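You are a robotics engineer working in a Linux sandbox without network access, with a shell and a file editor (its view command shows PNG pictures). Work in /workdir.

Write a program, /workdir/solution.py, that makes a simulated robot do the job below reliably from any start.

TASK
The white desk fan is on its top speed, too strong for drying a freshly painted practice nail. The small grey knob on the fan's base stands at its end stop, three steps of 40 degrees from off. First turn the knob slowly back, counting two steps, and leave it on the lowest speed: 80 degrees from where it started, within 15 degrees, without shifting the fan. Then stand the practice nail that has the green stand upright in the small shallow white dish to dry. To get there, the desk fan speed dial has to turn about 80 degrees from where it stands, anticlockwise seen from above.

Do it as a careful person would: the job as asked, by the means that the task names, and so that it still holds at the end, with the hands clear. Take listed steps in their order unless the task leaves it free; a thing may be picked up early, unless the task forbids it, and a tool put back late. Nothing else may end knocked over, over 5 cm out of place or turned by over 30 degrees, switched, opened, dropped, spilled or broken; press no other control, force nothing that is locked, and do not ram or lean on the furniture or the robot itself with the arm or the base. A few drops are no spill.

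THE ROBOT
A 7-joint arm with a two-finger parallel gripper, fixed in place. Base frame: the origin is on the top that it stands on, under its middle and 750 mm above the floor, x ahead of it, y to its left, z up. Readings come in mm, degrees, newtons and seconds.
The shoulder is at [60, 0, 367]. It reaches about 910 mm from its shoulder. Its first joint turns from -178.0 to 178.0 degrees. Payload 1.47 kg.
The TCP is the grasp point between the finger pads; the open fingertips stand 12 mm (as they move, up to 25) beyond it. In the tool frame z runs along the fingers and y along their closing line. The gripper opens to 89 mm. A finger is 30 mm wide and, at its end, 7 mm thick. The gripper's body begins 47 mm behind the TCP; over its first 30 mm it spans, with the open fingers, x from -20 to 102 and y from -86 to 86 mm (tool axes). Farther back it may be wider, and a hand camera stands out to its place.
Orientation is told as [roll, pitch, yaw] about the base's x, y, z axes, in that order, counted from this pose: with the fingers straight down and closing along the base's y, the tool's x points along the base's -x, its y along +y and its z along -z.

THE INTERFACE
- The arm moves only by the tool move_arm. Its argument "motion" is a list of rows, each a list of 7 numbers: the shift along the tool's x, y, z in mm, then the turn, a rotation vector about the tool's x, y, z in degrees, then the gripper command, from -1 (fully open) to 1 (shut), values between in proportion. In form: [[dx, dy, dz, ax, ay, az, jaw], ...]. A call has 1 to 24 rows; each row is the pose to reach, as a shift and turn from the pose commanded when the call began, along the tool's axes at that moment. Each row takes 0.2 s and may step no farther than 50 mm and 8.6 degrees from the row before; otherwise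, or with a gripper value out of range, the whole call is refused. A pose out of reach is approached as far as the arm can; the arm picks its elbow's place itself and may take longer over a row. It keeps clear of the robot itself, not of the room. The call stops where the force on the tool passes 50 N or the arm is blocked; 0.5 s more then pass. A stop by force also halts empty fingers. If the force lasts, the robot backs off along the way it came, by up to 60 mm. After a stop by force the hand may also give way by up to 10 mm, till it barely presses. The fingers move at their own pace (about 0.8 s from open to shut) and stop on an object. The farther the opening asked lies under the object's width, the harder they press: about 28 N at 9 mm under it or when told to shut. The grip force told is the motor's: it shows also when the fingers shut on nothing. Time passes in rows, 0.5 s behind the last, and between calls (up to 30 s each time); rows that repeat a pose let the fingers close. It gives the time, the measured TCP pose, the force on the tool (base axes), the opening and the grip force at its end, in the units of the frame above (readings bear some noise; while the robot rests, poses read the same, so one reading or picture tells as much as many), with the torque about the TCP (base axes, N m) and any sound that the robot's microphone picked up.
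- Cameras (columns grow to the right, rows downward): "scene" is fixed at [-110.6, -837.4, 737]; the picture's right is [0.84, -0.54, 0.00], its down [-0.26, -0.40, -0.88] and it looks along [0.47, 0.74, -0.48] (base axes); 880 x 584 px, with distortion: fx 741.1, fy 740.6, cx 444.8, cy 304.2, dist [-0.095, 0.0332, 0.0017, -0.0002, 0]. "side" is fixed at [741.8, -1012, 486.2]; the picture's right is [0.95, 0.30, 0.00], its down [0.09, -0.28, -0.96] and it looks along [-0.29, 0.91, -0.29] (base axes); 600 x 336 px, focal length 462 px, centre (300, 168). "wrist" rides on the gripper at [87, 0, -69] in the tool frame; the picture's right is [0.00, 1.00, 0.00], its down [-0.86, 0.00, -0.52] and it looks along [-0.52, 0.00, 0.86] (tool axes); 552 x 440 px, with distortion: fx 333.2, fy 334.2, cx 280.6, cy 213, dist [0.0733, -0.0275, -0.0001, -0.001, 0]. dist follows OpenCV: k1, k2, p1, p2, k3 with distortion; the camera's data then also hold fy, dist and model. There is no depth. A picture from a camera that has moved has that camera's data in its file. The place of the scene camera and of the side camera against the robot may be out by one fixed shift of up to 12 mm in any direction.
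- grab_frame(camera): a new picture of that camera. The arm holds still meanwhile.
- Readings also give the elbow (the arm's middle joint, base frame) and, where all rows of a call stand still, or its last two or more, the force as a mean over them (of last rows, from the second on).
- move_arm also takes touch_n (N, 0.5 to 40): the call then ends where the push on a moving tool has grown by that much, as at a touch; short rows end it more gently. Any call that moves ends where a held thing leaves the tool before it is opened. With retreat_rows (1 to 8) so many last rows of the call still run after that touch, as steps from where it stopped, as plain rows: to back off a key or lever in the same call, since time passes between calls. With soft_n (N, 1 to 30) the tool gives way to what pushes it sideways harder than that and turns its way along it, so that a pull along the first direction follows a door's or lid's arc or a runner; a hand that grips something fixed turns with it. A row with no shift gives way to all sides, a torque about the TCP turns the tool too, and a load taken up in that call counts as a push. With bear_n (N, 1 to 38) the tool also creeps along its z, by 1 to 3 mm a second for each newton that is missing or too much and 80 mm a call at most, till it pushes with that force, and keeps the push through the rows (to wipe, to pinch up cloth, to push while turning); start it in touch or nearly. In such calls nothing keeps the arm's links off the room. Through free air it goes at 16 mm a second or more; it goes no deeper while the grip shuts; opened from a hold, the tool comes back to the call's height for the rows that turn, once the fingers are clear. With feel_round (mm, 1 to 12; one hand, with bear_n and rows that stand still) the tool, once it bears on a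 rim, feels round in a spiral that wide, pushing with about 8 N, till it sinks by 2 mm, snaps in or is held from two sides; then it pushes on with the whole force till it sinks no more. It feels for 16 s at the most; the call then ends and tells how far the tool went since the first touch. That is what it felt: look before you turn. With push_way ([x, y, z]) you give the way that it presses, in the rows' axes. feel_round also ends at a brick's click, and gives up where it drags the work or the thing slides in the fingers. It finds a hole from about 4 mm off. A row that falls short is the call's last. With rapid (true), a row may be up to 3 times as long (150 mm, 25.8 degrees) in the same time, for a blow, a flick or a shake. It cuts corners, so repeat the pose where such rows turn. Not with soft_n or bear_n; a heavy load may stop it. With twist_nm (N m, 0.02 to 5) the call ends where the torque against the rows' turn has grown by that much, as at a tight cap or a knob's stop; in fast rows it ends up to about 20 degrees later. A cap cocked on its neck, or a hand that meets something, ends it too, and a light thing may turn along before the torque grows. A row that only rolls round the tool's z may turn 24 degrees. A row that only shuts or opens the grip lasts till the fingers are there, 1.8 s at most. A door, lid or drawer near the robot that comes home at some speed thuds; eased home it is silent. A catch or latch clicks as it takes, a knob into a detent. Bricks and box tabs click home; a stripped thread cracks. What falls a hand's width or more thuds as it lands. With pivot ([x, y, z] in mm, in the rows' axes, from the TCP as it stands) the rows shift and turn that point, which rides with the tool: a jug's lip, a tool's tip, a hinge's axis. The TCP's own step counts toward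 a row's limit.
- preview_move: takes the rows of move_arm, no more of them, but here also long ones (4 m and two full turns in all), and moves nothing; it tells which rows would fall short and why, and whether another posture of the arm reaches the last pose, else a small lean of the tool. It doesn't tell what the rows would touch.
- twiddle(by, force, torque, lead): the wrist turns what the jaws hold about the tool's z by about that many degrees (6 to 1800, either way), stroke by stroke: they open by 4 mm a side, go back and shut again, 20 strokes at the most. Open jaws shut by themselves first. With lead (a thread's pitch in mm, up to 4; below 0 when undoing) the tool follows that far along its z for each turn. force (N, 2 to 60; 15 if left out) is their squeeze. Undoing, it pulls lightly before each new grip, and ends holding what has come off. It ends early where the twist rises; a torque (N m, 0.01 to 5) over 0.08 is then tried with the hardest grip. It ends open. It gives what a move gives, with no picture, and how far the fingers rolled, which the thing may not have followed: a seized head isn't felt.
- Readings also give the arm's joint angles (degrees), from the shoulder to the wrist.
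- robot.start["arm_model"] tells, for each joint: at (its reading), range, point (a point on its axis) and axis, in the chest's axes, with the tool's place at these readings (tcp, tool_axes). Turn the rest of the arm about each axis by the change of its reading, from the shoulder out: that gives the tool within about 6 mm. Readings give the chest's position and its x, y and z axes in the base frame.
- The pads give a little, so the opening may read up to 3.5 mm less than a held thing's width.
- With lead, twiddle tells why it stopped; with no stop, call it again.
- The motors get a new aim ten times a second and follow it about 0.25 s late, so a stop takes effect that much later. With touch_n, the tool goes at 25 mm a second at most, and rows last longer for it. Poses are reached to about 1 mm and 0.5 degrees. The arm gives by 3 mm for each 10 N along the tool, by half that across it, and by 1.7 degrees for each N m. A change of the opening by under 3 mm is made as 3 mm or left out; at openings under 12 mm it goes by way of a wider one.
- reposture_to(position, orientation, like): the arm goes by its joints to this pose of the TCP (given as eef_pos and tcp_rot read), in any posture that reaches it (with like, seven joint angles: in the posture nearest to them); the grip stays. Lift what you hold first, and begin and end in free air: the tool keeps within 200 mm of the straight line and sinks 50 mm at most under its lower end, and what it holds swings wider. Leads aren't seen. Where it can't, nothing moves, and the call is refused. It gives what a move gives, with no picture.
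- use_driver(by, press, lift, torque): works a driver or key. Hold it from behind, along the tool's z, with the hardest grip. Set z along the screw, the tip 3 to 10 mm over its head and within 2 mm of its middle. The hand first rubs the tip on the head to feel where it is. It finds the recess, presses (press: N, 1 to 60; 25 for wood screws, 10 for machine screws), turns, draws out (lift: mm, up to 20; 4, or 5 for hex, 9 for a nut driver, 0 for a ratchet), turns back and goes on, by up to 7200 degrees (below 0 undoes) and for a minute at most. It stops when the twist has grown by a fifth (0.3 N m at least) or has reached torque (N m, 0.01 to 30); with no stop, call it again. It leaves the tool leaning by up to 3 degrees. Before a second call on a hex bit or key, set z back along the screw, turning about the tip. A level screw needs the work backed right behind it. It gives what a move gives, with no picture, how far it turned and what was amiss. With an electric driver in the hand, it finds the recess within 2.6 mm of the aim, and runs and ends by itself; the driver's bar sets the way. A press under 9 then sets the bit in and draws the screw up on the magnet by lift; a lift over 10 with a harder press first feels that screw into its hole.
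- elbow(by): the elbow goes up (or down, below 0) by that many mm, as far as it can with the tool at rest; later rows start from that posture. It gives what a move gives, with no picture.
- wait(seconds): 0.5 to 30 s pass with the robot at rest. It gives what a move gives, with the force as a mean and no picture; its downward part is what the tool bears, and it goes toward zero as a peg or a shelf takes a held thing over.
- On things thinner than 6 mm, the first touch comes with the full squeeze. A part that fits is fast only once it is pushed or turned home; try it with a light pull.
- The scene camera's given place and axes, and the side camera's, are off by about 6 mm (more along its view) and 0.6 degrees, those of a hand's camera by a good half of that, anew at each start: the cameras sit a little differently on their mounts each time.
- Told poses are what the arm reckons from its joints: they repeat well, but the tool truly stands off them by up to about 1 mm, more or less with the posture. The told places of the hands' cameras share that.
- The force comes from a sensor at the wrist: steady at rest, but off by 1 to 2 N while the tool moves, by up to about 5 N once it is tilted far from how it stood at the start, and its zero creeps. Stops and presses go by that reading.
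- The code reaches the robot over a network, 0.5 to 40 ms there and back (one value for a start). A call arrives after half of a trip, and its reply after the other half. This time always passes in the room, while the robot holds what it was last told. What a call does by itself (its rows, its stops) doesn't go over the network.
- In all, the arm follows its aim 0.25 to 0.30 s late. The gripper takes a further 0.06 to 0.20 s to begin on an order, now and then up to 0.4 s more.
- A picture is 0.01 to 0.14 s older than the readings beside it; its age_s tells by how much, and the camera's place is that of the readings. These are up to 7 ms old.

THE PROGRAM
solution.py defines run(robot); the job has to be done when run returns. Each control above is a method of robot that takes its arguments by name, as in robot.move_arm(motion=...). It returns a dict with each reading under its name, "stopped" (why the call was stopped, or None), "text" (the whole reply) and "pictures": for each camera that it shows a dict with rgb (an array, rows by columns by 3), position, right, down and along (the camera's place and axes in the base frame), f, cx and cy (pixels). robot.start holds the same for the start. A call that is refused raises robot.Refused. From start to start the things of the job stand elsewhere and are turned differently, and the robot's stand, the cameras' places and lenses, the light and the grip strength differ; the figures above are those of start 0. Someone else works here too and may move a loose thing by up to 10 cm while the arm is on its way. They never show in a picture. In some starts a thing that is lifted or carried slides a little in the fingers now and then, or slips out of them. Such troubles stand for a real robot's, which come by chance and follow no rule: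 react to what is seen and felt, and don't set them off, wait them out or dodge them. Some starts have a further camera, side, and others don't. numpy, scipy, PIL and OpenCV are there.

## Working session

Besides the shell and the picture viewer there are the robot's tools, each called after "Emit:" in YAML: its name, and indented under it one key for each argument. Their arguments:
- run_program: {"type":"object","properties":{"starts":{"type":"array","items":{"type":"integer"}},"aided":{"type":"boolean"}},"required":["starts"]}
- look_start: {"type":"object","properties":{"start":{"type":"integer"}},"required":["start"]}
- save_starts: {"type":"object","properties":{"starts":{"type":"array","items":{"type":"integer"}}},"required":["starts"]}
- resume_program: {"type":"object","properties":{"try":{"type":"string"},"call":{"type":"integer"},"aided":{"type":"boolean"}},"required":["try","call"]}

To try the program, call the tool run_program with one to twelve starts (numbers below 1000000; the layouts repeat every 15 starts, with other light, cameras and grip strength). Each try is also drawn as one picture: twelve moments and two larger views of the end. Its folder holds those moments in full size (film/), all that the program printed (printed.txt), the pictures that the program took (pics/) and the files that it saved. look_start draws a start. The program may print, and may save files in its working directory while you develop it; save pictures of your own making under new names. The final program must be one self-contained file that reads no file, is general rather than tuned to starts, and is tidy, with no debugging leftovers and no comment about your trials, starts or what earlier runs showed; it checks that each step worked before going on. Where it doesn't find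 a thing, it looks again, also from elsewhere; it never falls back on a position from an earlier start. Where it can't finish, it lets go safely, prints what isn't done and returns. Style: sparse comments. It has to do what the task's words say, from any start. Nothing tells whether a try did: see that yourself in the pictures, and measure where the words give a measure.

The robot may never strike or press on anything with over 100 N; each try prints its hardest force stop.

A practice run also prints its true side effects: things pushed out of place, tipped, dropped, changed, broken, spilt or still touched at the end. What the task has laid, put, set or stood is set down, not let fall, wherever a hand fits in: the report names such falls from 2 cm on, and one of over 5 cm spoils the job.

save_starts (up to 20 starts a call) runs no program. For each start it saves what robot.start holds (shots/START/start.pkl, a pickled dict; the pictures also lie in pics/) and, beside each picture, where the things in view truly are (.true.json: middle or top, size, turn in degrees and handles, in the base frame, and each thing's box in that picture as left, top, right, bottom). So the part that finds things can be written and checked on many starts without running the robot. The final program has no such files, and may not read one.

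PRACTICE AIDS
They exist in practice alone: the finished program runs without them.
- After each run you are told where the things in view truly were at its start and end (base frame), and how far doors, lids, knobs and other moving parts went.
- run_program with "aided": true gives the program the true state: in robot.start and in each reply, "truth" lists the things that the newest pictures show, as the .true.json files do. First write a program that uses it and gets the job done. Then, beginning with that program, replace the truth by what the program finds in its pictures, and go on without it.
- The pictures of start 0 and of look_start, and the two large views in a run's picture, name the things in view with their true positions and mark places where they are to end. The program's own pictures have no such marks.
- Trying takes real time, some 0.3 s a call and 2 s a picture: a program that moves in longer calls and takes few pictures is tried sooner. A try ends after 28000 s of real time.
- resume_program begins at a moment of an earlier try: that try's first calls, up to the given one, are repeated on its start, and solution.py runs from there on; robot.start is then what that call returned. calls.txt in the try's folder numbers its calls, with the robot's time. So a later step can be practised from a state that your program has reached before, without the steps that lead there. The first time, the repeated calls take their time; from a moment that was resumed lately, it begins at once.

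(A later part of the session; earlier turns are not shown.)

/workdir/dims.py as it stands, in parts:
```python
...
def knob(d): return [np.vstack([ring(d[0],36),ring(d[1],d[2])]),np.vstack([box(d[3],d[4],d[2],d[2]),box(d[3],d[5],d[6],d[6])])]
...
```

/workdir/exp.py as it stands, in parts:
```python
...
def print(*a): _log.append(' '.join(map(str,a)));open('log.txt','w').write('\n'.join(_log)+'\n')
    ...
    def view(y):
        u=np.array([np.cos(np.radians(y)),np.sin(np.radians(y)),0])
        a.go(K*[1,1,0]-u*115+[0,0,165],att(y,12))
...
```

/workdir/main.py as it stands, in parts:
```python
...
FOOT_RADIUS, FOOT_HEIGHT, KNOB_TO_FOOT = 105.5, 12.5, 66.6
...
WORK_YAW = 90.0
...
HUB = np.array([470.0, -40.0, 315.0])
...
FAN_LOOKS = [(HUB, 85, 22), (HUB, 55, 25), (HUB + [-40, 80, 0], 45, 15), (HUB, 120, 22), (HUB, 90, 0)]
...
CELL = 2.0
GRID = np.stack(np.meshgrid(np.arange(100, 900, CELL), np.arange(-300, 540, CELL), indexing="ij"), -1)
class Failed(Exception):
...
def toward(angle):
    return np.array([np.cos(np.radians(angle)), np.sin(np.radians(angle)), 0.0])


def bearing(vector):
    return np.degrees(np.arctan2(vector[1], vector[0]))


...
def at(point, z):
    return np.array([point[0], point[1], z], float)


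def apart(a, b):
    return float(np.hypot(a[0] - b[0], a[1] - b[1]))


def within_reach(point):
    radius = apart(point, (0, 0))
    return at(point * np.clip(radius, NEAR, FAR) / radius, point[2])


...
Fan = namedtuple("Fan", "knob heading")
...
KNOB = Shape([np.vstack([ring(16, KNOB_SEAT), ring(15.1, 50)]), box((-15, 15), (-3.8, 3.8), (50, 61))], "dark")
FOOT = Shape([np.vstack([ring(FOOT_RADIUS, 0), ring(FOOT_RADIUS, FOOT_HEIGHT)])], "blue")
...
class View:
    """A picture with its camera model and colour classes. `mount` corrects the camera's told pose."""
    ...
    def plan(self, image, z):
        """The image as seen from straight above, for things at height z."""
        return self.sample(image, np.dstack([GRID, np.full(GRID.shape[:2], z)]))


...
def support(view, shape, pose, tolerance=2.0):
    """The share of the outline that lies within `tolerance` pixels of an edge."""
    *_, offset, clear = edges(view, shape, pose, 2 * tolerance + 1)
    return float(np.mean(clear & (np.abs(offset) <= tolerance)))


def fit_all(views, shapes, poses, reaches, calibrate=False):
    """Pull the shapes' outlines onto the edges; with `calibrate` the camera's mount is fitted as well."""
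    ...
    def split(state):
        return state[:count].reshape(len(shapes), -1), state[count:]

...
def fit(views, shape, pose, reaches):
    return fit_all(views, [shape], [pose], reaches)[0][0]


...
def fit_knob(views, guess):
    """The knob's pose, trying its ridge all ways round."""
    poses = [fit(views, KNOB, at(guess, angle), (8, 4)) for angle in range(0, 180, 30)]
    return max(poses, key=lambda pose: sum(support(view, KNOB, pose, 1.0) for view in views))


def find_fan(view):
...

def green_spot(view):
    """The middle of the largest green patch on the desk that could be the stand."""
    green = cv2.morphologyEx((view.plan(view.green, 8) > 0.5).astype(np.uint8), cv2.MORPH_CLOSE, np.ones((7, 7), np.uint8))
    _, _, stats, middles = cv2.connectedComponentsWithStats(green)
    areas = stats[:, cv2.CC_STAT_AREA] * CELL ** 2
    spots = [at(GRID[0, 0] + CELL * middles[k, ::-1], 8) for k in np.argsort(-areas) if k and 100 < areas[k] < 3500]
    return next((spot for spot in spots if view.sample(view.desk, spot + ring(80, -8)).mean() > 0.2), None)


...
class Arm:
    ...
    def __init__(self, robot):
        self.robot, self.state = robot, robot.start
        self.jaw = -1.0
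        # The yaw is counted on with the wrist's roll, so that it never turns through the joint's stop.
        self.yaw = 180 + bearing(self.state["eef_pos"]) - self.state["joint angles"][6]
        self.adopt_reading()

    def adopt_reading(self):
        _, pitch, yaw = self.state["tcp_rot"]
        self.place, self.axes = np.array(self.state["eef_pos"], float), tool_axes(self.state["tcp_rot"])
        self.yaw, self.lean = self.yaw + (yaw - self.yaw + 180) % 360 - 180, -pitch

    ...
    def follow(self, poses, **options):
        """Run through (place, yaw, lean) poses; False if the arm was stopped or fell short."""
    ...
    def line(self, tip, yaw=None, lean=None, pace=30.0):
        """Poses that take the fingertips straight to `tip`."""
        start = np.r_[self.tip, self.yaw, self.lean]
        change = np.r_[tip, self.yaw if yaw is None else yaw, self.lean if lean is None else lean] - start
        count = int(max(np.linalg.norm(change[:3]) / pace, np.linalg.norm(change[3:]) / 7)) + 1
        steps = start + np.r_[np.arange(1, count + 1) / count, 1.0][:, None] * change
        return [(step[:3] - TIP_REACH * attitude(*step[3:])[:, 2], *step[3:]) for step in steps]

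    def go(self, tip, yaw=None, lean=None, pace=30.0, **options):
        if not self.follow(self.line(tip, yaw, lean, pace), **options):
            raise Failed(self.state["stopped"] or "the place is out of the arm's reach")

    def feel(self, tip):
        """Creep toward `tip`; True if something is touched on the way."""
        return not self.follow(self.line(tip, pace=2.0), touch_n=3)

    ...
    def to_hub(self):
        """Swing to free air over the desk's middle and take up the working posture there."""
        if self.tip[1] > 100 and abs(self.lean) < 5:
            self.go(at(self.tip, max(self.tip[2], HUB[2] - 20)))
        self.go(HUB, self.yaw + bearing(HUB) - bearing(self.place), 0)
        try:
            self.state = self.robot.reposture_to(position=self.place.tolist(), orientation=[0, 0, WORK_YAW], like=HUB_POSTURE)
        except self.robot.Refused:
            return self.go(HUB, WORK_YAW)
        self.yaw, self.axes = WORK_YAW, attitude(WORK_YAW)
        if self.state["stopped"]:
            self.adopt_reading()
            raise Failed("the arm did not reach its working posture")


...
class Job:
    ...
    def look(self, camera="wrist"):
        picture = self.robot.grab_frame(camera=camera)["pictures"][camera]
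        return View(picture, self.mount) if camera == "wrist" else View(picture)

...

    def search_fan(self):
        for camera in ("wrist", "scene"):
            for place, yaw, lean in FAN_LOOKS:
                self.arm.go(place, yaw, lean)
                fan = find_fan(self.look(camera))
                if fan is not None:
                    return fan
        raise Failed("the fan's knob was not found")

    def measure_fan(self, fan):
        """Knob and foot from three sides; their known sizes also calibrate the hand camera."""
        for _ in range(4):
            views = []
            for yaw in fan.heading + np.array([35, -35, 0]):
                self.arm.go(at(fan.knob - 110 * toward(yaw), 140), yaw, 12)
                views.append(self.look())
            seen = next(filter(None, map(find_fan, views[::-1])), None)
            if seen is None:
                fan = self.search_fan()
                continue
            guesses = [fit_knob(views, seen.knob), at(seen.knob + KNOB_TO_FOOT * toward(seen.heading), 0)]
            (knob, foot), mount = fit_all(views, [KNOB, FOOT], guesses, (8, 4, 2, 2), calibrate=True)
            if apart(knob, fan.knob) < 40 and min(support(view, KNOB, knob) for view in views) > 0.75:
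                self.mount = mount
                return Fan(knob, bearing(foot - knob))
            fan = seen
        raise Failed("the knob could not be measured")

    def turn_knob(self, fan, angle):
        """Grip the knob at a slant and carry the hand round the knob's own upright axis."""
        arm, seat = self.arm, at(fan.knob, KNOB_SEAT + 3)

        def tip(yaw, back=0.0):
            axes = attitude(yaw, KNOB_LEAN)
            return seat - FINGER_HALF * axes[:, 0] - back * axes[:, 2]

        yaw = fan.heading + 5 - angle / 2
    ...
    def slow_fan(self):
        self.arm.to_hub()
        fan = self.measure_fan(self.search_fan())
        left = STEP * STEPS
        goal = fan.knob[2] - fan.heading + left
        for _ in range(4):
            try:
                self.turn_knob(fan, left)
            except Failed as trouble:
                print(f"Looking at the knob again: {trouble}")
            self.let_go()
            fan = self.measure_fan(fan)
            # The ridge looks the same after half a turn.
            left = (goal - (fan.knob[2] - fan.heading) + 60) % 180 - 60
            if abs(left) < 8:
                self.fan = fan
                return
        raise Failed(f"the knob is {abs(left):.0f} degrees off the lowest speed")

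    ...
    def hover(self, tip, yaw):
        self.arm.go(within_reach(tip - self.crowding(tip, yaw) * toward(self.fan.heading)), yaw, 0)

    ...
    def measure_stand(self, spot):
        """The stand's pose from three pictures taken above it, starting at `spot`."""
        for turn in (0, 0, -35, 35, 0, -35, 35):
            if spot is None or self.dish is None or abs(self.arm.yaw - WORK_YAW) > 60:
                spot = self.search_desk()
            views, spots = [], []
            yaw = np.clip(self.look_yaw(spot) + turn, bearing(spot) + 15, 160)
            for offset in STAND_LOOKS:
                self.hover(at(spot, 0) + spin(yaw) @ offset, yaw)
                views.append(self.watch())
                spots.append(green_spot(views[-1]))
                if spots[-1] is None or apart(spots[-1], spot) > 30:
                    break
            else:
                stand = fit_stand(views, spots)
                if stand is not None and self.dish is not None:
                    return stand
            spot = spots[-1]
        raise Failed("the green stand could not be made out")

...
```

View /workdir/pics/a.png

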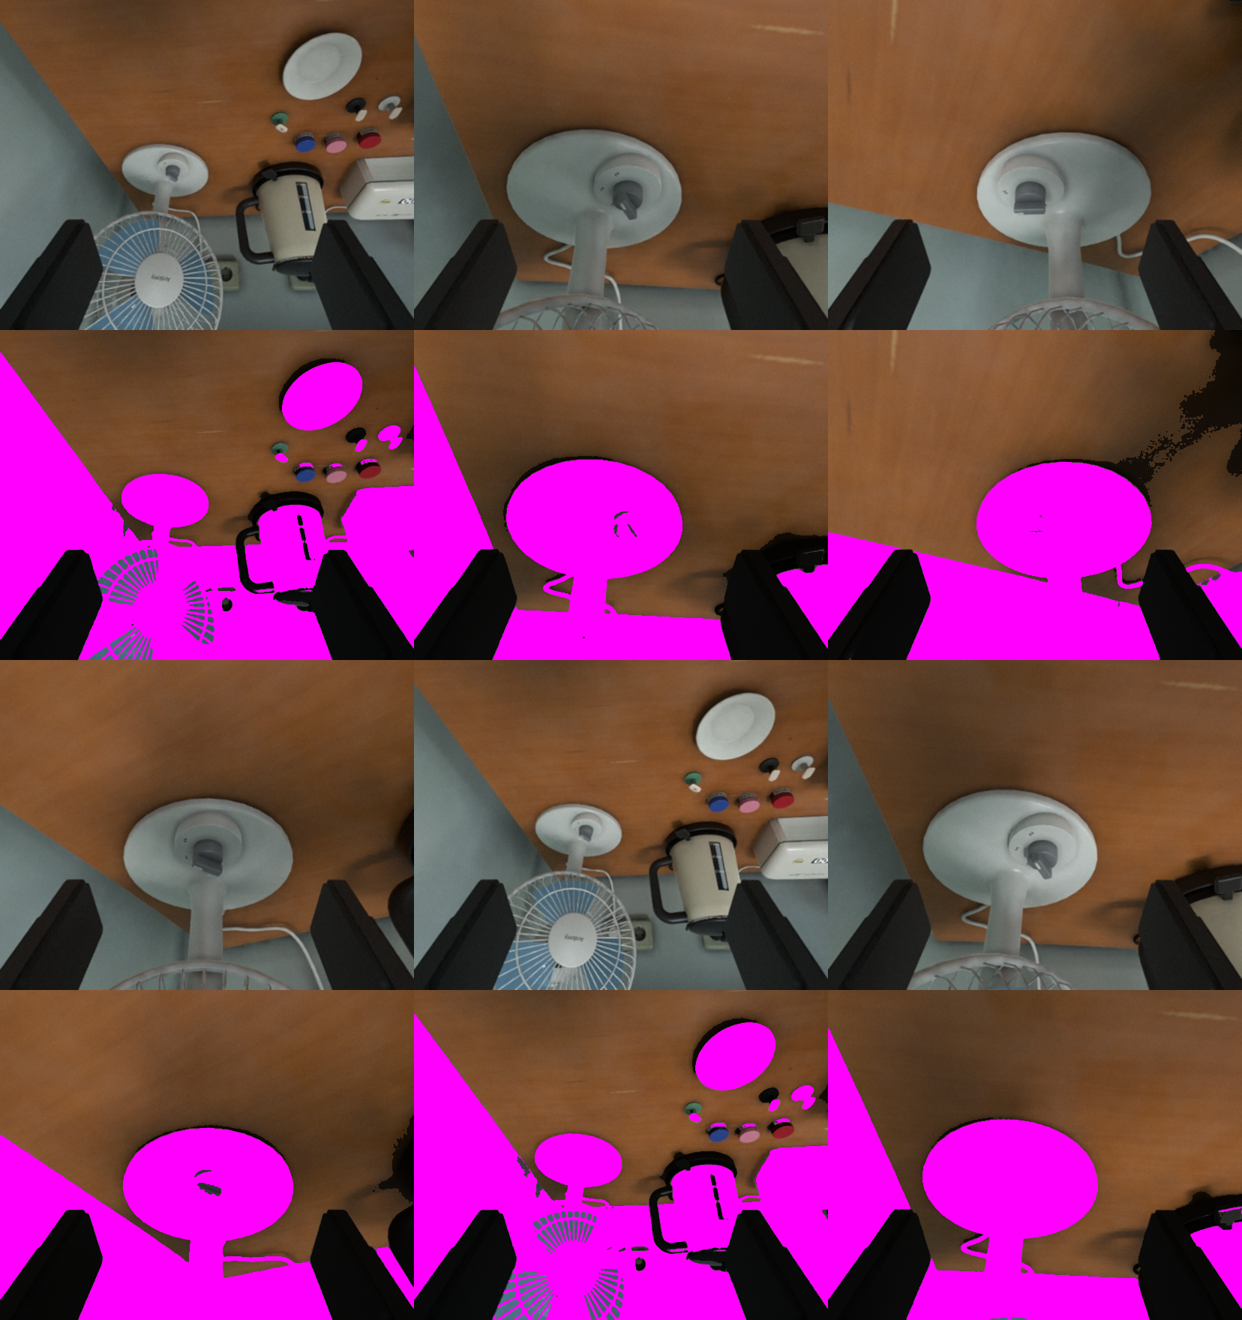

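```bash
cd /workdir; cat > rp2.py <<'E'
import sys,json,glob,numpy as np,cv2
from PIL import Image
np.set_printoptions(precision=2,suppress=True,linewidth=200)
from main import *
def load(f):
    d=json.load(open(f[:-4]+'.json'));d['rgb']=np.array(Image.open(f).convert('RGB'));return d
def dbg(view, shape, radius, z):
    span = np.arange(-radius - 16, radius + 17, CELL)
    r = np.hypot(*np.meshgrid(span, span))
    white, lit = view.plan(view.white, z), view.plan(view.lit, z)
    score = 0
    for kernel, sign in ((r < radius - 4, 1), ((r > radius + 5) & (r < radius + 16), -1)):
        kernel = (kernel / kernel.sum()).astype(np.float32)
        seen = cv2.filter2D(lit, -1, kernel, borderType=cv2.BORDER_CONSTANT)
        share = cv2.filter2D(white, -1, kernel, borderType=cv2.BORDER_CONSTANT) / np.maximum(seen, 0.01)
        score = score + np.where(seen > 0.45, sign * share, -1)
    best = np.unravel_index(score.argmax(), score.shape)
    pose = fit([view], shape, at(GRID[best], 0), (12, 6, 3))
    return score[best],GRID[best],pose,[round(support(view,shape,pose,t),2) for t in (2,3.5,5,7)]
if __name__=='__main__':
  for run in sys.argv[1:]:
    print(run)
    for f in sorted(glob.glob(run+'/pics/*_wrist.png'))[1:5]:
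        v=View(load(f));print('  ',f[-13:],*dbg(v,FOOT,FOOT_RADIUS,FOOT_HEIGHT))
E
python rp2.py runs/016_start6[0124567]
```

```text
runs/016_start60
   006_wrist.png 0.8176945 [358. 460.] [366.96 472.38 -60.2 ] [0.42, 0.26, 0.07, 0.11]
   009_wrist.png 0.74928224 [668. 358.] [669.43 359.56  -0.37] [0.6, 0.82, 0.93, 0.93]
   011_wrist.png 0.80638564 [664. 358.] [666.64 358.84   0.26] [0.68, 0.93, 0.93, 0.93]
   013_wrist.png 0.7583368 [666. 358.] [667.85 358.77   0.47] [0.64, 0.93, 0.93, 0.93]
runs/016_start61
   005_wrist.png 0.8274921 [300. 466.] [295.78 466.34  45.66] [0.1, 0.1, 0.16, 0.16]
   007_wrist.png 0.5819177 [620. 356.] [621.88 365.03   0.09] [0.41, 0.5, 0.56, 0.69]
   010_wrist.png 0.5696506 [616. 360.] [624.11 359.26  -0.01] [0.45, 0.55, 0.64, 0.68]
   012_wrist.png 0.5729366 [616. 358.] [623.54 362.72   0.18] [0.45, 0.54, 0.61, 0.69]
runs/016_start62
   005_wrist.png 0.8505448 [710. 352.] [713.84 357.69 -10.87] [0.93, 0.94, 0.94, 0.94]
   008_wrist.png 0.88634545 [714. 356.] [715.6  358.74   3.91] [0.85, 0.9, 0.9, 0.93]
   010_wrist.png 0.8915686 [708. 360.] [715.74 358.76 -23.81] [0.74, 0.89, 0.9, 0.93]
   013_wrist.png 0.8984528 [712. 356.] [715.52 358.54  -6.34] [0.81, 0.93, 0.93, 0.94]
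runs/016_start64
   006_wrist.png 0.80842495 [354. 460.] [352.78 468.91  37.78] [0.1, 0.39, 0.06, 0.07]
   008_wrist.png 0.803789 [666. 362.] [667.01 363.33  -0.39] [0.69, 0.94, 0.94, 0.94]
   011_wrist.png 0.8412679 [664. 362.] [667.75 361.85  -0.59] [0.76, 0.93, 0.93, 0.93]
   013_wrist.png 0.80499256 [666. 362.] [667.42 362.64  -0.06] [0.78, 0.94, 0.94, 0.94]
runs/016_start65
   006_wrist.png 0.8137743 [308. 464.] [308.12 461.55  -5.63] [0.07, 0.11, 0.09, 0.11]
   008_wrist.png 0.8050205 [618. 362.] [617.78 363.88  -0.29] [0.78, 0.93, 0.93, 0.94]
   011_wrist.png 0.8596607 [618. 362.] [620.12 363.47   0.5 ] [0.93, 0.91, 0.91, 0.91]
   013_wrist.png 0.8111474 [618. 362.] [619.56 363.92  -0.68] [0.84, 0.94, 0.94, 0.94]
runs/016_start66
   006_wrist.png 0.8420931 [358. 466.] [362.34 468.46 -26.72] [0.1, 0.11, 0.25, 0.09]
   008_wrist.png 0.8853246 [666. 362.] [667.59 366.5   -7.4 ] [0.9, 0.93, 0.93, 0.93]
   011_wrist.png 0.89707726 [666. 364.] [673.76 362.61  -3.22] [0.79, 0.94, 0.94, 0.94]
   013_wrist.png 0.8968458 [668. 362.] [671.04 365.38  -3.75] [0.86, 0.93, 0.94, 0.94]
runs/016_start67
   006_wrist.png 0.8518579 [708. 356.] [710.7  362.2    9.11] [0.91, 0.94, 0.94, 0.93]
   009_wrist.png 0.89254147 [712. 360.] [711.42 363.07   4.25] [0.86, 0.89, 0.89, 0.9]
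   011_wrist.png 0.88495266 [706. 362.] [712.46 363.91 -41.01] [0.33, 0.68, 0.94, 0.94]
   013_wrist.png 0.9041284 [710. 362.] [712.35 364.54  29.02] [0.78, 0.94, 0.94, 0.94]
```

```bash
cd /workdir; cat > rp3.py <<'E'
from rp2 import *
for run in sys.argv[1:]:
    fs=sorted(glob.glob(run+'/pics/*_wrist.png'))
    f0=find_fan(View(load(fs[1])))
    views=[View(load(f)) for f in fs[2:5]]
    if f0 is None: print(run,'no fan at first');continue
    g=[fit_knob(views,f0.knob),at(f0.knob+KNOB_TO_FOOT*toward(f0.heading),0)]
    (knob,foot),mount=fit_all(views,[KNOB,FOOT],g,(14,8,4,2,2),calibrate=True)
    print(run,knob,foot[:2],'mount',mount,[round(support(v,KNOB,knob),2) for v in views],[round(support(v,FOOT,foot),2) for v in views])
E
ls runs | tr '\n' ' '; echo; python rp3.py runs/01[3-6]_start*
```

```text
002_start0 003_start2 004_start1 004_start14 004_start3 004_start8 005_start15 005_start19 005_start20 005_start21 005_start22 005_start24 005_start25 005_start26 005_start27 005_start28 006_start30 006_start40 007_start31 007_start32 007_start33 007_start34 007_start35 007_start36 007_start37 007_start38 007_start39 007_start41 007_start42 007_start43 008_start0 008_start11 008_start5 008_start9 009_start0 009_start2 009_start7 010_start0 010_start2 010_start7 010_start9 011_start1 011_start2 011_start7 011_start8 012_start45 012_start46 012_start47 012_start48 012_start49 012_start50 012_start51 012_start52 013_start3 013_start8 014_start14 014_start8 015_start53 015_start54 015_start55 015_start56 015_start57 015_start58 015_start59 015_start63 016_start60 016_start61 016_start62 016_start64 016_start65 016_start66 016_start67 016_start68 016_start69 016_start70 
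runs/013_start3 [584.48 303.27 117.01] [616.36 361.67] mount [ 0.76  1.28 -3.51 -0.57  0.28  0.35] [1.0, 1.0, 1.0] [0.91, 0.91, 0.91]
runs/013_start8 [634.73 302.04 117.8 ] [667.01 360.2 ] mount [ 0.35  2.94 -1.94  0.18  0.21  0.21] [1.0, 1.0, 0.96] [0.85, 0.88, 0.94]
runs/014_start14 [683.7  302.43 115.88] [716.73 360.14] mount [-1.2  -0.52  0.09 -0.19  0.13  0.03] [0.99, 1.0, 0.97] [0.89, 0.91, 0.93]
runs/014_start8 [634.43 302.42 117.91] [666.67 360.57] mount [ 0.61  3.1  -1.74  0.17  0.18  0.2 ] [1.0, 1.0, 0.95] [0.85, 0.88, 0.94]
runs/015_start53 [634.84 301.75 116.27] [667.63 359.63] mount [-0.26 -2.29  3.28 -0.14  0.43  0.38] [1.0, 1.0, 0.99] [0.94, 0.94, 0.94]
runs/015_start54 [683.71 302.19 117.2 ] [715.84 360.37] mount [ 4.33 -0.3   9.5  -0.34  0.08  0.36] [0.97, 0.99, 0.96] [0.93, 0.93, 0.94]
runs/015_start55 [635.07 302.52 117.92] [667.29 360.75] mount [ 3.12 -0.13  1.69 -0.4   0.14  0.36] [0.99, 0.98, 0.97] [0.94, 0.94, 0.94]
runs/015_start56 [634.53 303.52 117.26] [666.75 361.78] mount [-3.29 -2.46 -4.69 -0.25  0.53  0.27] [1.0, 1.0, 1.0] [0.89, 0.94, 0.94]
runs/015_start57 [634.26 301.42 117.03] [666.52 359.65] mount [-2.93  1.35 -0.32 -0.31  0.59  0.34] [1.0, 1.0, 0.99] [0.86, 0.94, 0.94]
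runs/015_start58 [635.09 302.08 116.94] [667.86 360.01] mount [ 4.86 -1.03  0.41 -0.38 -0.01  0.33] [1.0, 1.0, 0.91] [0.93, 0.94, 0.94]
runs/015_start59 [684.66 301.06 115.85] [717.01 359.36] mount [ 1.43  0.28 -3.16 -0.33  0.23  0.34] [0.97, 1.0, 1.0] [0.94, 0.91, 0.94]
runs/015_start63 [584.15 301.83 117.41] [616.19 359.97] mount [ 0.35 -0.96 -0.84  0.15  0.31  0.31] [1.0, 1.0, 1.0] [0.91, 0.93, 0.94]
runs/016_start60 [634.51 302.89 116.89] [666.97 361.06] mount [ 1.56  2.02  5.09 -0.29  0.07  0.17] [0.99, 1.0, 0.93] [0.94, 0.93, 0.94]
runs/016_start61 [584.66 302.39 117.53] [616.92 360.66] mount [ 2.4  -2.61 10.22 -0.49  0.32  0.46] [0.98, 1.0, 0.96] [0.94, 0.93, 0.94]
runs/016_start62 [683.55 301.83 117.16] [715.98 359.92] mount [ 1.75  0.71 -3.28 -0.03  0.32  0.42] [1.0, 1.0, 0.96] [0.89, 0.89, 0.94]
runs/016_start64 [633.45 303.31 117.14] [665.46 361.64] mount [ 1.48 -1.19  2.55 -0.11  0.17  0.26] [1.0, 1.0, 0.97] [0.94, 0.94, 0.94]
runs/016_start65 [585.67 303.37 117.57] [618.2  361.64] mount [ 0.6  -0.12 -0.13 -0.36  0.17  0.22] [0.99, 1.0, 1.0] [0.94, 0.94, 0.94]
runs/016_start66 [634.84 303.11 116.33] [667.64 361.09] mount [ 2.21 -2.94 -6.33 -0.21  0.27  0.42] [0.99, 1.0, 0.98] [0.94, 0.94, 0.94]
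runs/016_start67 [682.41 304.09 117.36] [714.85 361.99] mount [-1.16 -1.81 -5.56  0.08  0.33  0.23] [1.0, 1.0, 1.0] [0.9, 0.81, 0.94]
runs/016_start68 [633.87 301.79 117.77] [666.27 359.93] mount [-0.52 -1.65 -1.   -0.05  0.21  0.16] [0.99, 1.0, 0.97] [0.91, 0.94, 0.94]
runs/016_start69 [684.91 302.68 116.3 ] [717.23 360.72] mount [ 4.46 -0.12  3.2  -0.24  0.18  0.47] [1.0, 1.0, 1.0] [0.94, 0.91, 0.94]
runs/016_start70 [635.66 302.72 116.96] [668.01 360.84] mount [-1.64 -1.18  8.05 -0.46  0.3   0.17] [1.0, 1.0, 0.99] [0.94, 0.93, 0.93]
```

```bash
cd /workdir; cat > solution.py <<'E'
def run(robot):
    s=robot.start
    print(s['text'][:1500])
    print([ (j['range']) for j in s.get('arm_model',{}).get('joints',[])] if isinstance(s.get('arm_model'),dict) else s.get('arm_model'))
E
```

```text
(no output)
```

Emit:
resume_program:
  try: "016_start61"
  call: 15

```text
start 61: the program ran to its end; ended at 26 s after 0 calls; force stops 0; side effects: none; picture: runs/017_start61/film.png
truly, at the start (base frame, mm): desk fan speed dial middle [585.0, 303.0, 48.0], turned to 120.0 degrees (shut 0.0, open 120.0); practice nail on a green stand middle [357.0, 201.0, 16.0], turned 138.0 degrees; trinket dish middle [315.0, 88.0, 12.0], turned 177.0 degrees; desk fan vanes middle [601.0, 324.0, 266.0], turned to 26717.3 degrees (shut 0.0, open 180.0); practice nail on a black stand middle [225.0, 182.0, 16.0], turned 90.0 degrees; blue gel pot lid middle [299.0, 265.0, 19.0], turned 14.0 degrees; blue gel pot middle [299.0, 265.0, 11.0], turned 14.0 degrees; desk fan middle [621.0, 361.0, 201.0], turned -30.0 degrees; kettle switch middle [367.0, 338.0, 38.0], turned to 0.0 degrees (shut 0.0, open 14.0); pink gel pot lid middle [237.0, 273.0, 19.0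], turned 2.0 degrees; practice nail on a white stand middle [170.0, 182.0, 16.0], turned 90.0 degrees
truly, at the end (base frame, mm): desk fan speed dial middle [585.0, 303.0, 48.0], turned to 120.0 degrees (shut 0.0, open 120.0); practice nail on a green stand middle [357.0, 201.0, 16.0], turned 138.0 degrees; trinket dish middle [315.0, 88.0, 12.0], turned 177.0 degrees; desk fan vanes middle [601.0, 324.0, 266.0], turned to 134880.4 degrees (shut 0.0, open 180.0); desk fan middle [621.0, 361.0, 201.0], turned -30.0 degrees; kettle switch middle [367.0, 338.0, 38.0], turned to 0.0 degrees (shut 0.0, open 14.0); blue gel pot lid middle [299.0, 265.0, 19.0], turned 14.0 degrees; blue gel pot middle [299.0, 265.0, 11.0], turned 14.0 degrees; kettle middle [343.0, 435.0, 114.0], turned 0.0 degrees; kettle lid middle [315.0, 436.0, 215.0], turned to -0.0 degrees (shut 0.0, open 82.0); pink gel pot lid middle [237.0, 273.0, 19.0], turned 2.0 degrees; kettle base middle [312.0, 435.0, 12.0], turned 0.0 degrees; pink gel pot middle [237.0, 273.0, 11.0], turned 2.0 degrees; practice nail on a black stand middle [225.0, 182.0, 16.0], turned 90.0 degrees; fan cord middle [616.0, 549.0, 36.0]; red gel pot lid middle [175.0, 265.0, 19.0], turned -10.0 degrees
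truly, parts that move: desk fan speed dial turns from 0 (shut) to 120 (open) degrees: 120 at the start, 120 to 120 on the way, 120 at the end; desk fan vanes turns from 0 (shut) to 180 (open) degrees: 26717.3 at the start, 26717.3 to 134880 on the way, 134880 at the end; kettle switch turns from 0 (shut) to 14 (open) degrees: 0 at the start, 0 to 0 on the way, 0 at the end; kettle lid turns from 0 (shut) to 82 (open) degrees: -0 at the start, -0 to -0 on the way, -0 at the end
t: 25.7
eef_pos: [512.6, 245.7, 165.2]
tcp_rot: [0.2, -12.1, 42.6]
ft_force: [0.1, -0.2, -0.1]
moment: [0.03, 0.0, 0.0]
width: 88.8
gripper_force: 0.0
joint angles: [175.3, -19.9, -148.4, 128.9, -16.2, 23.3, 176.0]
elbow: [203.1, 16.1, 627.1]
out of reach, approached as far as the arm can: row 9 (row 9: joint 1, 7 at its end (1 is at the shoulder); short by 9.0 mm and 5.0 degrees)
joints allow a turn about the tool's z of: [0.0, -360.0]
chest position: [-0.1, 0.1, 367.1]
chest axes: [[1.0, 0.0, 0.0], [0.0, 1.0, 0.0], [0.0, 0.0, 1.0]]
[]
```

```bash
cd /workdir; cp main.py solution.py; ls runs/*/log.txt | tail -5; head -30 $(ls runs/012_start46/log.txt)
```

```text
runs/012_start52/log.txt
runs/013_start3/log.txt
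runs/013_start8/log.txt
runs/014_start14/log.txt
runs/014_start8/log.txt
  #1 move 5 1.6 [470.1, -39.8, 339.7] [ 0  0 13] F [0.1, 0.3, -0.3] w 88.8 [-96 -54  68 123  48  86 121]  
  #2 repo 0 5.0 [470.2, -39.7, 339.5] [ 0  0 90] F [0.0, 0.3, -0.1] w 88.8 [ 41 -16 -43 127 -12  66  94]  
  #3 move 5 6.6 [469.3, -49.0, 338.7] [  0 -22  85] F [-0.4, 0.9, 0.3] w 88.8 [ 42 -16 -56 126   9  66  79]  
  #4 pic wrist
search_fan -> Fan(knob=array([588.7, 317.4, 113.5]), heading=np.float64(61.444791217589575))
  #5 move 13 10.0 [601.3, 203.5, 163.7] [  0 -12  96] F [0.0, 0.6, -0.4] w 88.8 [ 49  38 -38 102  44  54  72]  
  #6 pic wrist
  #7 move 12 13.0 [485.3, 266.2, 164.9] [  0 -12  26] F [-0.1, 0.5, 0.2] w 88.8 [ 92  29 -58 129  48  30 152]  
  #8 pic wrist
  #9 move 7 15.1 [534.0, 216.1, 164.3] [  0 -12  62] F [0.2, 1.0, 0.0] w 88.8 [ 69  28 -48 122  48  38 106]  
  #10 pic wrist
measure_fan -> Fan(knob=array([584.3, 302.4, 117.3]), heading=np.float64(61.01662821811936)) mount [ 1.1 -2.3 -4.4 -0.6  0.   0.1]
  #11 move 1 16.9 [533.8, 216.2, 164.3] [  0 -12  62] F [0.1, 0.84, -0.1] w 52.0 [ 69  28 -48 122  48  38 106]  
  #12 move 7 18.9 [546.0, 233.5, 124.5] [  0 -50  61] F [-0.1, 1.6, 0.4] w 52.0 [ 45  29 -28 129 116  45  38]  
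  #13 move 6 20.7 [534.4, 278.2, 105.0] [  0 -50  26] F [-0.2, 1.3, 0.9] w 52.0 [ 64  35 -31 124 175  24  26]  
  #14 move 11 23.8 [575.8, 298.0, 66.7] [  0 -50  26] F [-0.4, 1.3, 0.7] w 52.0 [ 59  46 -27 112 174  23  29]  
  #15 wait 0 24.9 [575.7, 298.0, 66.7] [  0 -50  26] F [-0.33, 1.28, 0.77] w 52.0 [ 59  46 -27 112 174  23  29]  
  #16 move 1 26.0 [575.9, 297.5, 66.8] [  0 -50  26] F [-0.12, 0.75, 0.95] w 31.2 [ 59  46 -27 112 174  23  29]  
  #17 wait 0 27.1 [575.9, 297.5, 66.8] [  0 -50  26] F [0.36, -0.2, 1.15] w 31.2 [ 59  46 -27 112 174  23  29]  
  #18 move 6 28.9 [576.8, 296.1, 66.7] [  1 -50  36] F [1.2, 0.7, 0.9] w 31.2 [ 53  44 -23 114 158  29  32]  
  #19 wait 0 29.9 [576.8, 296.1, 66.7] [  1 -50  36] F [0.9, 0.94, 1.24] w 31.2 [ 53  44 -23 114 158  29  32]  
  #20 move 6 31.7 [578.0, 295.0, 66.7] [  0 -50  46] F [0.4, 0.7, 1.2] w 31.2 [ 48  43 -21 115 143  34  34]  
  #21 wait 0 32.7 [578.1, 295.0, 66.7] [  0 -50  46] F [0.59, 1.08, 0.74] w 31.2 [ 48  43 -21 115 143  34  34]  
  #22 move 6 34.5 [579.3, 293.9, 66.6] [  0 -50  56] F [1.7, 1.5, 1.1] w 31.2 [ 44  44 -21 115 129  40  37]  
  #23 wait 0 35.5 [579.3, 293.8, 66.6] [  0 -50  56] F [1.36, 1.42, 1.33] w 31.2 [ 44  44 -21 115 129  40  37]  
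  #24 move 6 37.3 [580.7, 292.9, 66.5] [  0 -50  66] F [0.2, 1.7, 1.3] w 31.2 [ 41  45 -21 113 117  46  38]  
  #25 wait 0 38.8 [580.6, 292.9, 66.5] [  0 -50  65] F [0.33, 1.88, 0.87] w 31.2 [ 41  45 -21 113 117  46  38]  
  #26 wait 0 39.8 [580.6, 292.8, 66.5] [  0 -50  65] F [0.13, 1.88, 0.75] w 31.2 [ 41  45 -21 113 117  46  38]  
  #27 move 6 41.6 [582.3, 292.8, 66.8] [  0 -50  76] F [-0.1, 1.1, 0.2] w 31.2 [ 40  47 -24 109 106  54  40]  
  #28 wait 0 42.6 [582.3, 292.8, 66.8] [  0 -50  76] F [0.05, 1.51, 0.43] w 31.2 [ 40  47 -24 109 106  54  40]  
```

```bash
cd /workdir; python - <<'E'
import re,glob,numpy as np
for f in sorted(glob.glob('runs/0[01][0-9]_*/log.txt')):
    if not re.search('00[7]_|012_',f): continue
    J=[]
    for l in open(f):
        m=re.search(r' w [\d.]+ \[([^\]]+)\]',l)
        if m and not l.startswith('  #1 '): J.append(list(map(int,m.group(1).split())))
    J=np.array(J);print(f[5:16],J.min(0),J.max(0))
E
python - <<'E'
import pickle,glob
f=glob.glob('/workdir/shots/*/start.pkl')[0]
print(pickle.load(open(f,'rb'))['arm_model'])
E
```

```text
007_start31 [-102  -22 -116   88  -40   -4 -136] [100  58 113 170 176  79 151]
007_start32 [ -11  -18 -114   49  -15    7 -148] [ 95  78   6 154 157  85 144]
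007_start33 [  13  -37 -116   88  -24  -16 -131] [100  58  27 181 175  78 151]
007_start34 [   4  -16 -115   72  -12    2 -146] [ 98  66  -3 160 168  81 148]
007_start35 [  14  -16 -116   88  -13   -2   28] [101  58   2 166 175  80 152]
007_start36 [   6  -25 -115   72  -28   -6   33] [ 98  66  11 172 167  81 145]
007_start37 [ -13  -27 -114   49  -35   -8   38] [ 96  77  21 173 158  85 144]
007_start38 [  23  -16 -115   72  -11   11 -122] [ 98  66 -12 156 166  82 146]
007_start39 [  16  -16 -115   47  -12    7   41] [ 98  78 -10 154 158  85 145]
007_start41 [  16  -16 -116   72  -12   16   32] [ 99  66 -10 140 167  81 146]
007_start42 [  14  -17 -115   72  -12    5 -135] [ 97  66  -5 157 168  81 146]
007_start43 [  10  -16 -115   72  -12    9   34] [ 97  66  -9 151 167  81 145]
012_start45 [  -8  -22 -115   72  -20    4 -156] [ 97  66   2 170 167  82 146]
012_start46 [  21  -27 -116   88  -24   -4   26] [101  58   6 174 175  80 152]
012_start47 [   0  -49 -114   48  -45   15 -128] [ 96  78 -14 153 158  85 144]
012_start48 [   9  -33 -115   88  -29  -16   26] [101  58  21 178 175  80 152]
012_start49 [ -13  -23 -115   73  -22    3 -156] [ 98  66   6 171 168  81 146]
012_start50 [  10  -25 -116   88  -22   -2   25] [101  58   3 173 176  79 151]
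012_start51 [   6  -30 -115   72  -34   -6 -135] [ 97  66  12 173 167  81 146]
012_start52 [  17  -23 -128   48  -21    7 -144] [154  78 -18 170 158  86 144]
{'at': [-50.85, 5.14, 21.78, 118.8, -2.36, 56.36, 152.17], 'range': [[-175.0, 175.0], [-116.0, 118.0], [-175.0, 175.0], [-3.0, 181.0], [-175.0, 175.0], [-95.0, 178.0], [-175.0, 175.0]], 'point': [[60.0, 0.0, 0.0], [60.0, 0.0, 0.0], [76.6, -20.3, 291.9], [122.3, -45.7, 287.5], [411.0, -201.9, 162.8], [411.0, -201.9, 162.8], [478.3, -237.6, 65.9]], 'axis': [[0.0, 0.0, 1.0], [0.7755, 0.6314, 0.0], [0.0565, -0.0694, 0.996], [0.4867, 0.8729, 0.0332], [0.7367, -0.3897, -0.5526], [0.467, 0.8843, -0.0012], [0.0008, -0.0017, -1.0]], 'slides': [False, False, False, False, False, False, False], 'tcp': [478.4, -237.8, -83.9], 'tool_axes': [[-1.0, 0.0001, -0.0008], [0.0001, 1.0, -0.0017], [0.0008, -0.0017, -1.0]]}
```

```bash
cd /workdir; python - <<'E'
s=open('main.py').read()
def rep(a,b):
    global s
    assert s.count(a)==1,(s.count(a),a)
    s=s.replace(a,b)
rep('''        self.jaw = -1.0
        # The yaw''','''        self.jaw = -1.0
        self.cramped = False  # a move fell short, so the posture has to be taken up anew
        # The yaw''')
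rep('''> 6:
                self.adopt_reading()
                return False
''','''> 6:
                self.cramped |= not self.state["stopped"]
                self.adopt_reading()
                return False
''')
rep('''    def feel(self, tip):''','''    def aim(self, tip, yaw, lean):
        """Move for a picture, where falling short does no harm."""
        if not self.follow(self.line(tip, yaw, lean)) and self.state["stopped"]:
            raise Failed(self.state["stopped"])

    def feel(self, tip):''')
rep('''        self.go(HUB, self.yaw + bearing(HUB) - bearing(self.place), 0)
''','''        self.go(HUB, self.yaw + bearing(HUB) - bearing(self.place), 0)
        self.cramped = False
''')
rep('''    def search_fan(self):
        for camera in ("wrist", "scene"):
            for place, yaw, lean in FAN_LOOKS:
                self.arm.go(place, yaw, lean)
''','''    def search_fan(self):
        self.arm.to_hub()
        for camera in ("wrist", "scene"):
            for place, yaw, lean in FAN_LOOKS:
                self.arm.aim(place, yaw, lean)
''')
a=s.index('    def measure_fan(self, fan):');b=s.index('    def turn_knob')
s=s[:a]+'''    def measure_fan(self, fan=None):
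        """The fan from three pictures taken round its knob."""
        for _ in range(4):
            if fan is None or self.arm.cramped:
                fan = self.search_fan()
            views = []
            for yaw in fan.heading + np.array([35, -35, 0]):
                self.arm.aim(at(fan.knob - 110 * toward(yaw), 140), yaw, 12)
                views.append(self.look())
            seen = next(filter(None, map(find_fan, views[::-1])), None)
            fitted, mount = fit_fan(views, seen or fan)
            if fitted and apart(fitted.knob, fan.knob) < 40:
                self.mount = mount
                return fitted
            fan = seen
        raise Failed("the knob could not be measured")

'''+s[b:]
rep('''def green_spot(view):''','''def fit_fan(views, guess):
    """The fan (None if it does not fit) and the camera's mount, which the known sizes of knob and foot calibrate."""
    guesses = [fit_knob(views, guess.knob), at(guess.knob + KNOB_TO_FOOT * toward(guess.heading), 0)]
    (knob, foot), mount = fit_all(views, [KNOB, FOOT], guesses, (14, 8, 4, 2, 2), calibrate=True)
    fits = all(support(view, KNOB, knob) > 0.75 and support(view, FOOT, foot) > 0.6 for view in views)
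    return Fan(knob, bearing(foot - knob)) if fits else None, mount


def green_spot(view):''')
rep('''        self.arm.to_hub()
        fan = self.measure_fan(self.search_fan())
''','''        fan = self.measure_fan()
''')
rep('''        self.arm.go(within_reach(tip''','''        self.arm.aim(within_reach(tip''')
rep('''self.dish is None or abs(self.arm.yaw - WORK_YAW) > 60:''','''self.dish is None or self.arm.cramped or abs(self.arm.yaw - WORK_YAW) > 60:''')
open('main.py','w').write(s)
E
cat > rp4.py <<'E'
from rp2 import *
from multiprocessing import Pool
import re
def pert(p,m):
    v=View(p,m);q=dict(p);q['position']=v.place;q['right'],q['down'],q['along']=v.axes;return q
def one(a):
    run,seed=a
    rg=np.random.default_rng(seed)
    fs=sorted(glob.glob(run+'/pics/*_wrist.png'))
    ps=[load(f) for f in fs[1:5]]
    f0=find_fan(View(ps[0]));ref,m0=fit_fan([View(p) for p in ps[1:]],f0)
    m=rg.uniform(-1,1,6)*[7,7,1,.8,.8,.8];m[2]=rg.choice([-1,1])*rg.uniform(10,17)
    ps=[pert(pert(p,m0),-m) for p in ps]
    f=find_fan(View(ps[0]))
    if f is None: return f'{run} {m} FIRST LOOK MISSED'
    views=[View(p) for p in ps[1:]]
    seen=next(filter(None,map(find_fan,views[::-1])),None)
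    fit_,mount=fit_fan(views,seen or f)
    if not fit_: return f'{run} {m} seen={seen is not None} NOFIT first err {f.knob-ref.knob}'
    d=fit_.knob-ref.knob;d[2]=(d[2]+90)%180-90
    return f'{run} {m[:3]} seen={seen is not None} err {d} {fit_.heading-ref.heading:.1f}'
if __name__=='__main__':
    jobs=[(r,i*7+k) for i,r in enumerate(sorted(glob.glob('runs/01[256]_start*'))) for k in range(2)]
    with Pool(4) as P:
        for l in P.imap(one,jobs): print(l)
E
nproc; time OMP_NUM_THREADS=1 python rp4.py
```

```text
2
runs/012_start45 [ 1.92 -3.22 15.11] seen=False err [ 0.1  -0.02 -0.07] 0.0
runs/012_start45 [  0.17   6.31 -12.86] seen=False err [-0.07  0.09  0.15] -0.1
runs/012_start46 [ 1.75  5.56 15.75] seen=True err [-0.13 -0.02 -0.55] -0.5
runs/012_start46 [-2.42  6.82 12.61] seen=True err [ 0.04 -0.03  0.4 ] 0.4
runs/012_start47 [  4.63  -1.95 -15.01] seen=False err [0.05 0.01 0.37] 0.3
runs/012_start47 [ 2.7   4.42 12.42] seen=True err [-0.1   0.03  1.23] 0.5
runs/012_start48 [  3.94   1.48 -10.79] seen=True err [ 0.09 -0.12 -0.34] -0.1
runs/012_start48 [ -1.87  -4.21 -15.86] seen=False err [ 0.04  0.01 -0.77] -0.6
runs/012_start49 [  4.93   5.39 -16.66] seen=False err [-0.09 -0.06  0.05] -0.1
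runs/012_start49 [ -6.3    0.09 -12.66] seen=True err [-0.21  0.1   0.2 ] -0.3
runs/012_start50 [ -2.27  -0.58 -16.36] seen=False err [-0.25  0.17  0.73] -0.2
runs/012_start50 [-4.47 -1.42 16.13] seen=False err [-0.13  0.06  0.2 ] -0.1
runs/012_start51 [ 3.84 -0.86 15.5 ] seen=True err [ 0.05  0.02 -0.47] -0.7
runs/012_start51 [ 2.13 -6.39 11.85] seen=True err [0.04 0.09 0.92] 0.4
runs/012_start52 [ -1.92   1.31 -16.97] seen=False err [-0.19  0.23  1.29] 0.4
runs/012_start52 [ 4.02  4.67 13.89] seen=True err [0.03 0.06 0.08] -0.3
runs/015_start53 [  3.17  -6.76 -12.51] seen=True err [-0.01  0.08  0.84] 0.3
runs/015_start53 [  2.58  -0.44 -15.08] seen=False err [-0.09  0.02  0.67] 0.2
runs/015_start54 [  0.84   6.89 -12.01] seen=False err [-0.16  0.05  0.24] -0.1
runs/015_start54 [  6.21   0.33 -14.38] seen=False err [-0.02 -0.14  1.04] 1.0
runs/015_start55 [ -1.67   3.13 -10.02] seen=False err [-0.    0.04  0.11] 0.2
runs/015_start55 [-3.45  0.39 11.41] seen=True err [-0.13  0.15  0.45] -0.2
runs/015_start56 [  4.     0.72 -10.64] seen=True err [ 0.02 -0.02  0.53] 0.0
runs/015_start56 [ -1.14   5.81 -12.27] seen=False err [-0.08 -0.03 -0.02] -0.4
runs/015_start57 [  3.25   5.6  -11.98] seen=False err [0.07 0.   0.08] -0.4
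runs/015_start57 [ -6.38  -0.4  -14.65] seen=False err [-0.04  0.02 -0.2 ] -0.2
runs/015_start58 [-3.04  5.74 16.25] seen=True err [-0.05 -0.02 -0.33] -0.2
runs/015_start58 [  1.41  -5.94 -10.02] seen=True err [-0.08  0.19 -0.74] -0.8
runs/015_start59 [  6.21   4.92 -10.32] seen=False err [-0.13  0.02  0.52] -0.0
runs/015_start59 [ 0.08  0.91 13.88] seen=True err [-0.03  0.08  0.31] 0.0
runs/015_start63 [ 1.93  6.88 13.78] seen=True err [-0.2   0.09  0.44] 0.2
runs/015_start63 [  6.75  -6.43 -11.34] seen=True err [-0.1   0.1   1.08] 1.0
runs/016_start60 [-5.37  4.82 11.83] seen=True err [-0.17  0.1  -0.33] -0.7
runs/016_start60 [-6.01 -4.89 11.19] seen=True err [-0.03  0.13 -0.76] -0.8
runs/016_start61 [ 6.39  3.25 10.12] seen=True err [ 0.08 -0.06  1.08] 0.9
runs/016_start61 [  4.95  -6.2  -12.61] seen=True err [ 0.04  0.03 -0.11] 0.2
runs/016_start62 [-6.91  6.18 16.58] seen=True err [-0.29  0.26  0.68] -0.5
runs/016_start62 [-6.13 -4.07 15.7 ] seen=True err [-0.08  0.17 -0.02] -0.6
runs/016_start64 [ 6.65  0.17 16.11] seen=True err [-0.    0.01  0.86] 0.6
runs/016_start64 [  6.56   0.06 -14.62] seen=False err [ 0.1  -0.    0.05] -0.2
runs/016_start65 [ 2.35  1.7  11.53] seen=True err [ 0.02 -0.01  0.14] 0.2
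runs/016_start65 [  3.31   6.96 -12.06] seen=False err [-0.02 -0.01  0.12] 0.1
runs/016_start66 [  6.85   3.95 -14.87] seen=False err [-0.09 -0.09 -1.93] 0.7
runs/016_start66 [  1.92   0.7  -11.54] seen=False err [-0.05  0.01 -0.28] -0.5
runs/016_start67 [  1.17   2.23 -16.13] seen=False err [-0.11  0.03  0.98] 0.8
runs/016_start67 [-2.64  4.63 16.06] seen=True err [-0.05 -0.03 -0.41] -0.6
runs/016_start68 [ -0.44   3.13 -11.7 ] seen=False err [-0.09 -0.01  0.81] 0.3
runs/016_start68 [-6.   -3.73 11.49] seen=True err [-0.12  0.1  -0.19] -0.9
runs/016_start69 [-3.22 -6.46 13.45] seen=True err [-0.12  0.15  0.43] -0.0
runs/016_start69 [-0.33  3.67 15.01] seen=True err [-0.21  0.12  0.3 ] -0.2
runs/016_start70 [  0.89   0.37 -11.59] seen=True err [-0.11  0.04  0.29] -0.3
runs/016_start70 [  5.72  -4.93 -11.27] seen=False err [0.18 0.06 0.8 ] 0.7
real	0m56.062s
user	1m47.309s
sys	0m2.144s
```

```bash
cd /workdir; cp main.py main_v5.py; cp main.py solution.py; python -m pyflakes solution.py 2>&1 | head
```

```text
python3.13: No module named pyflakes
```

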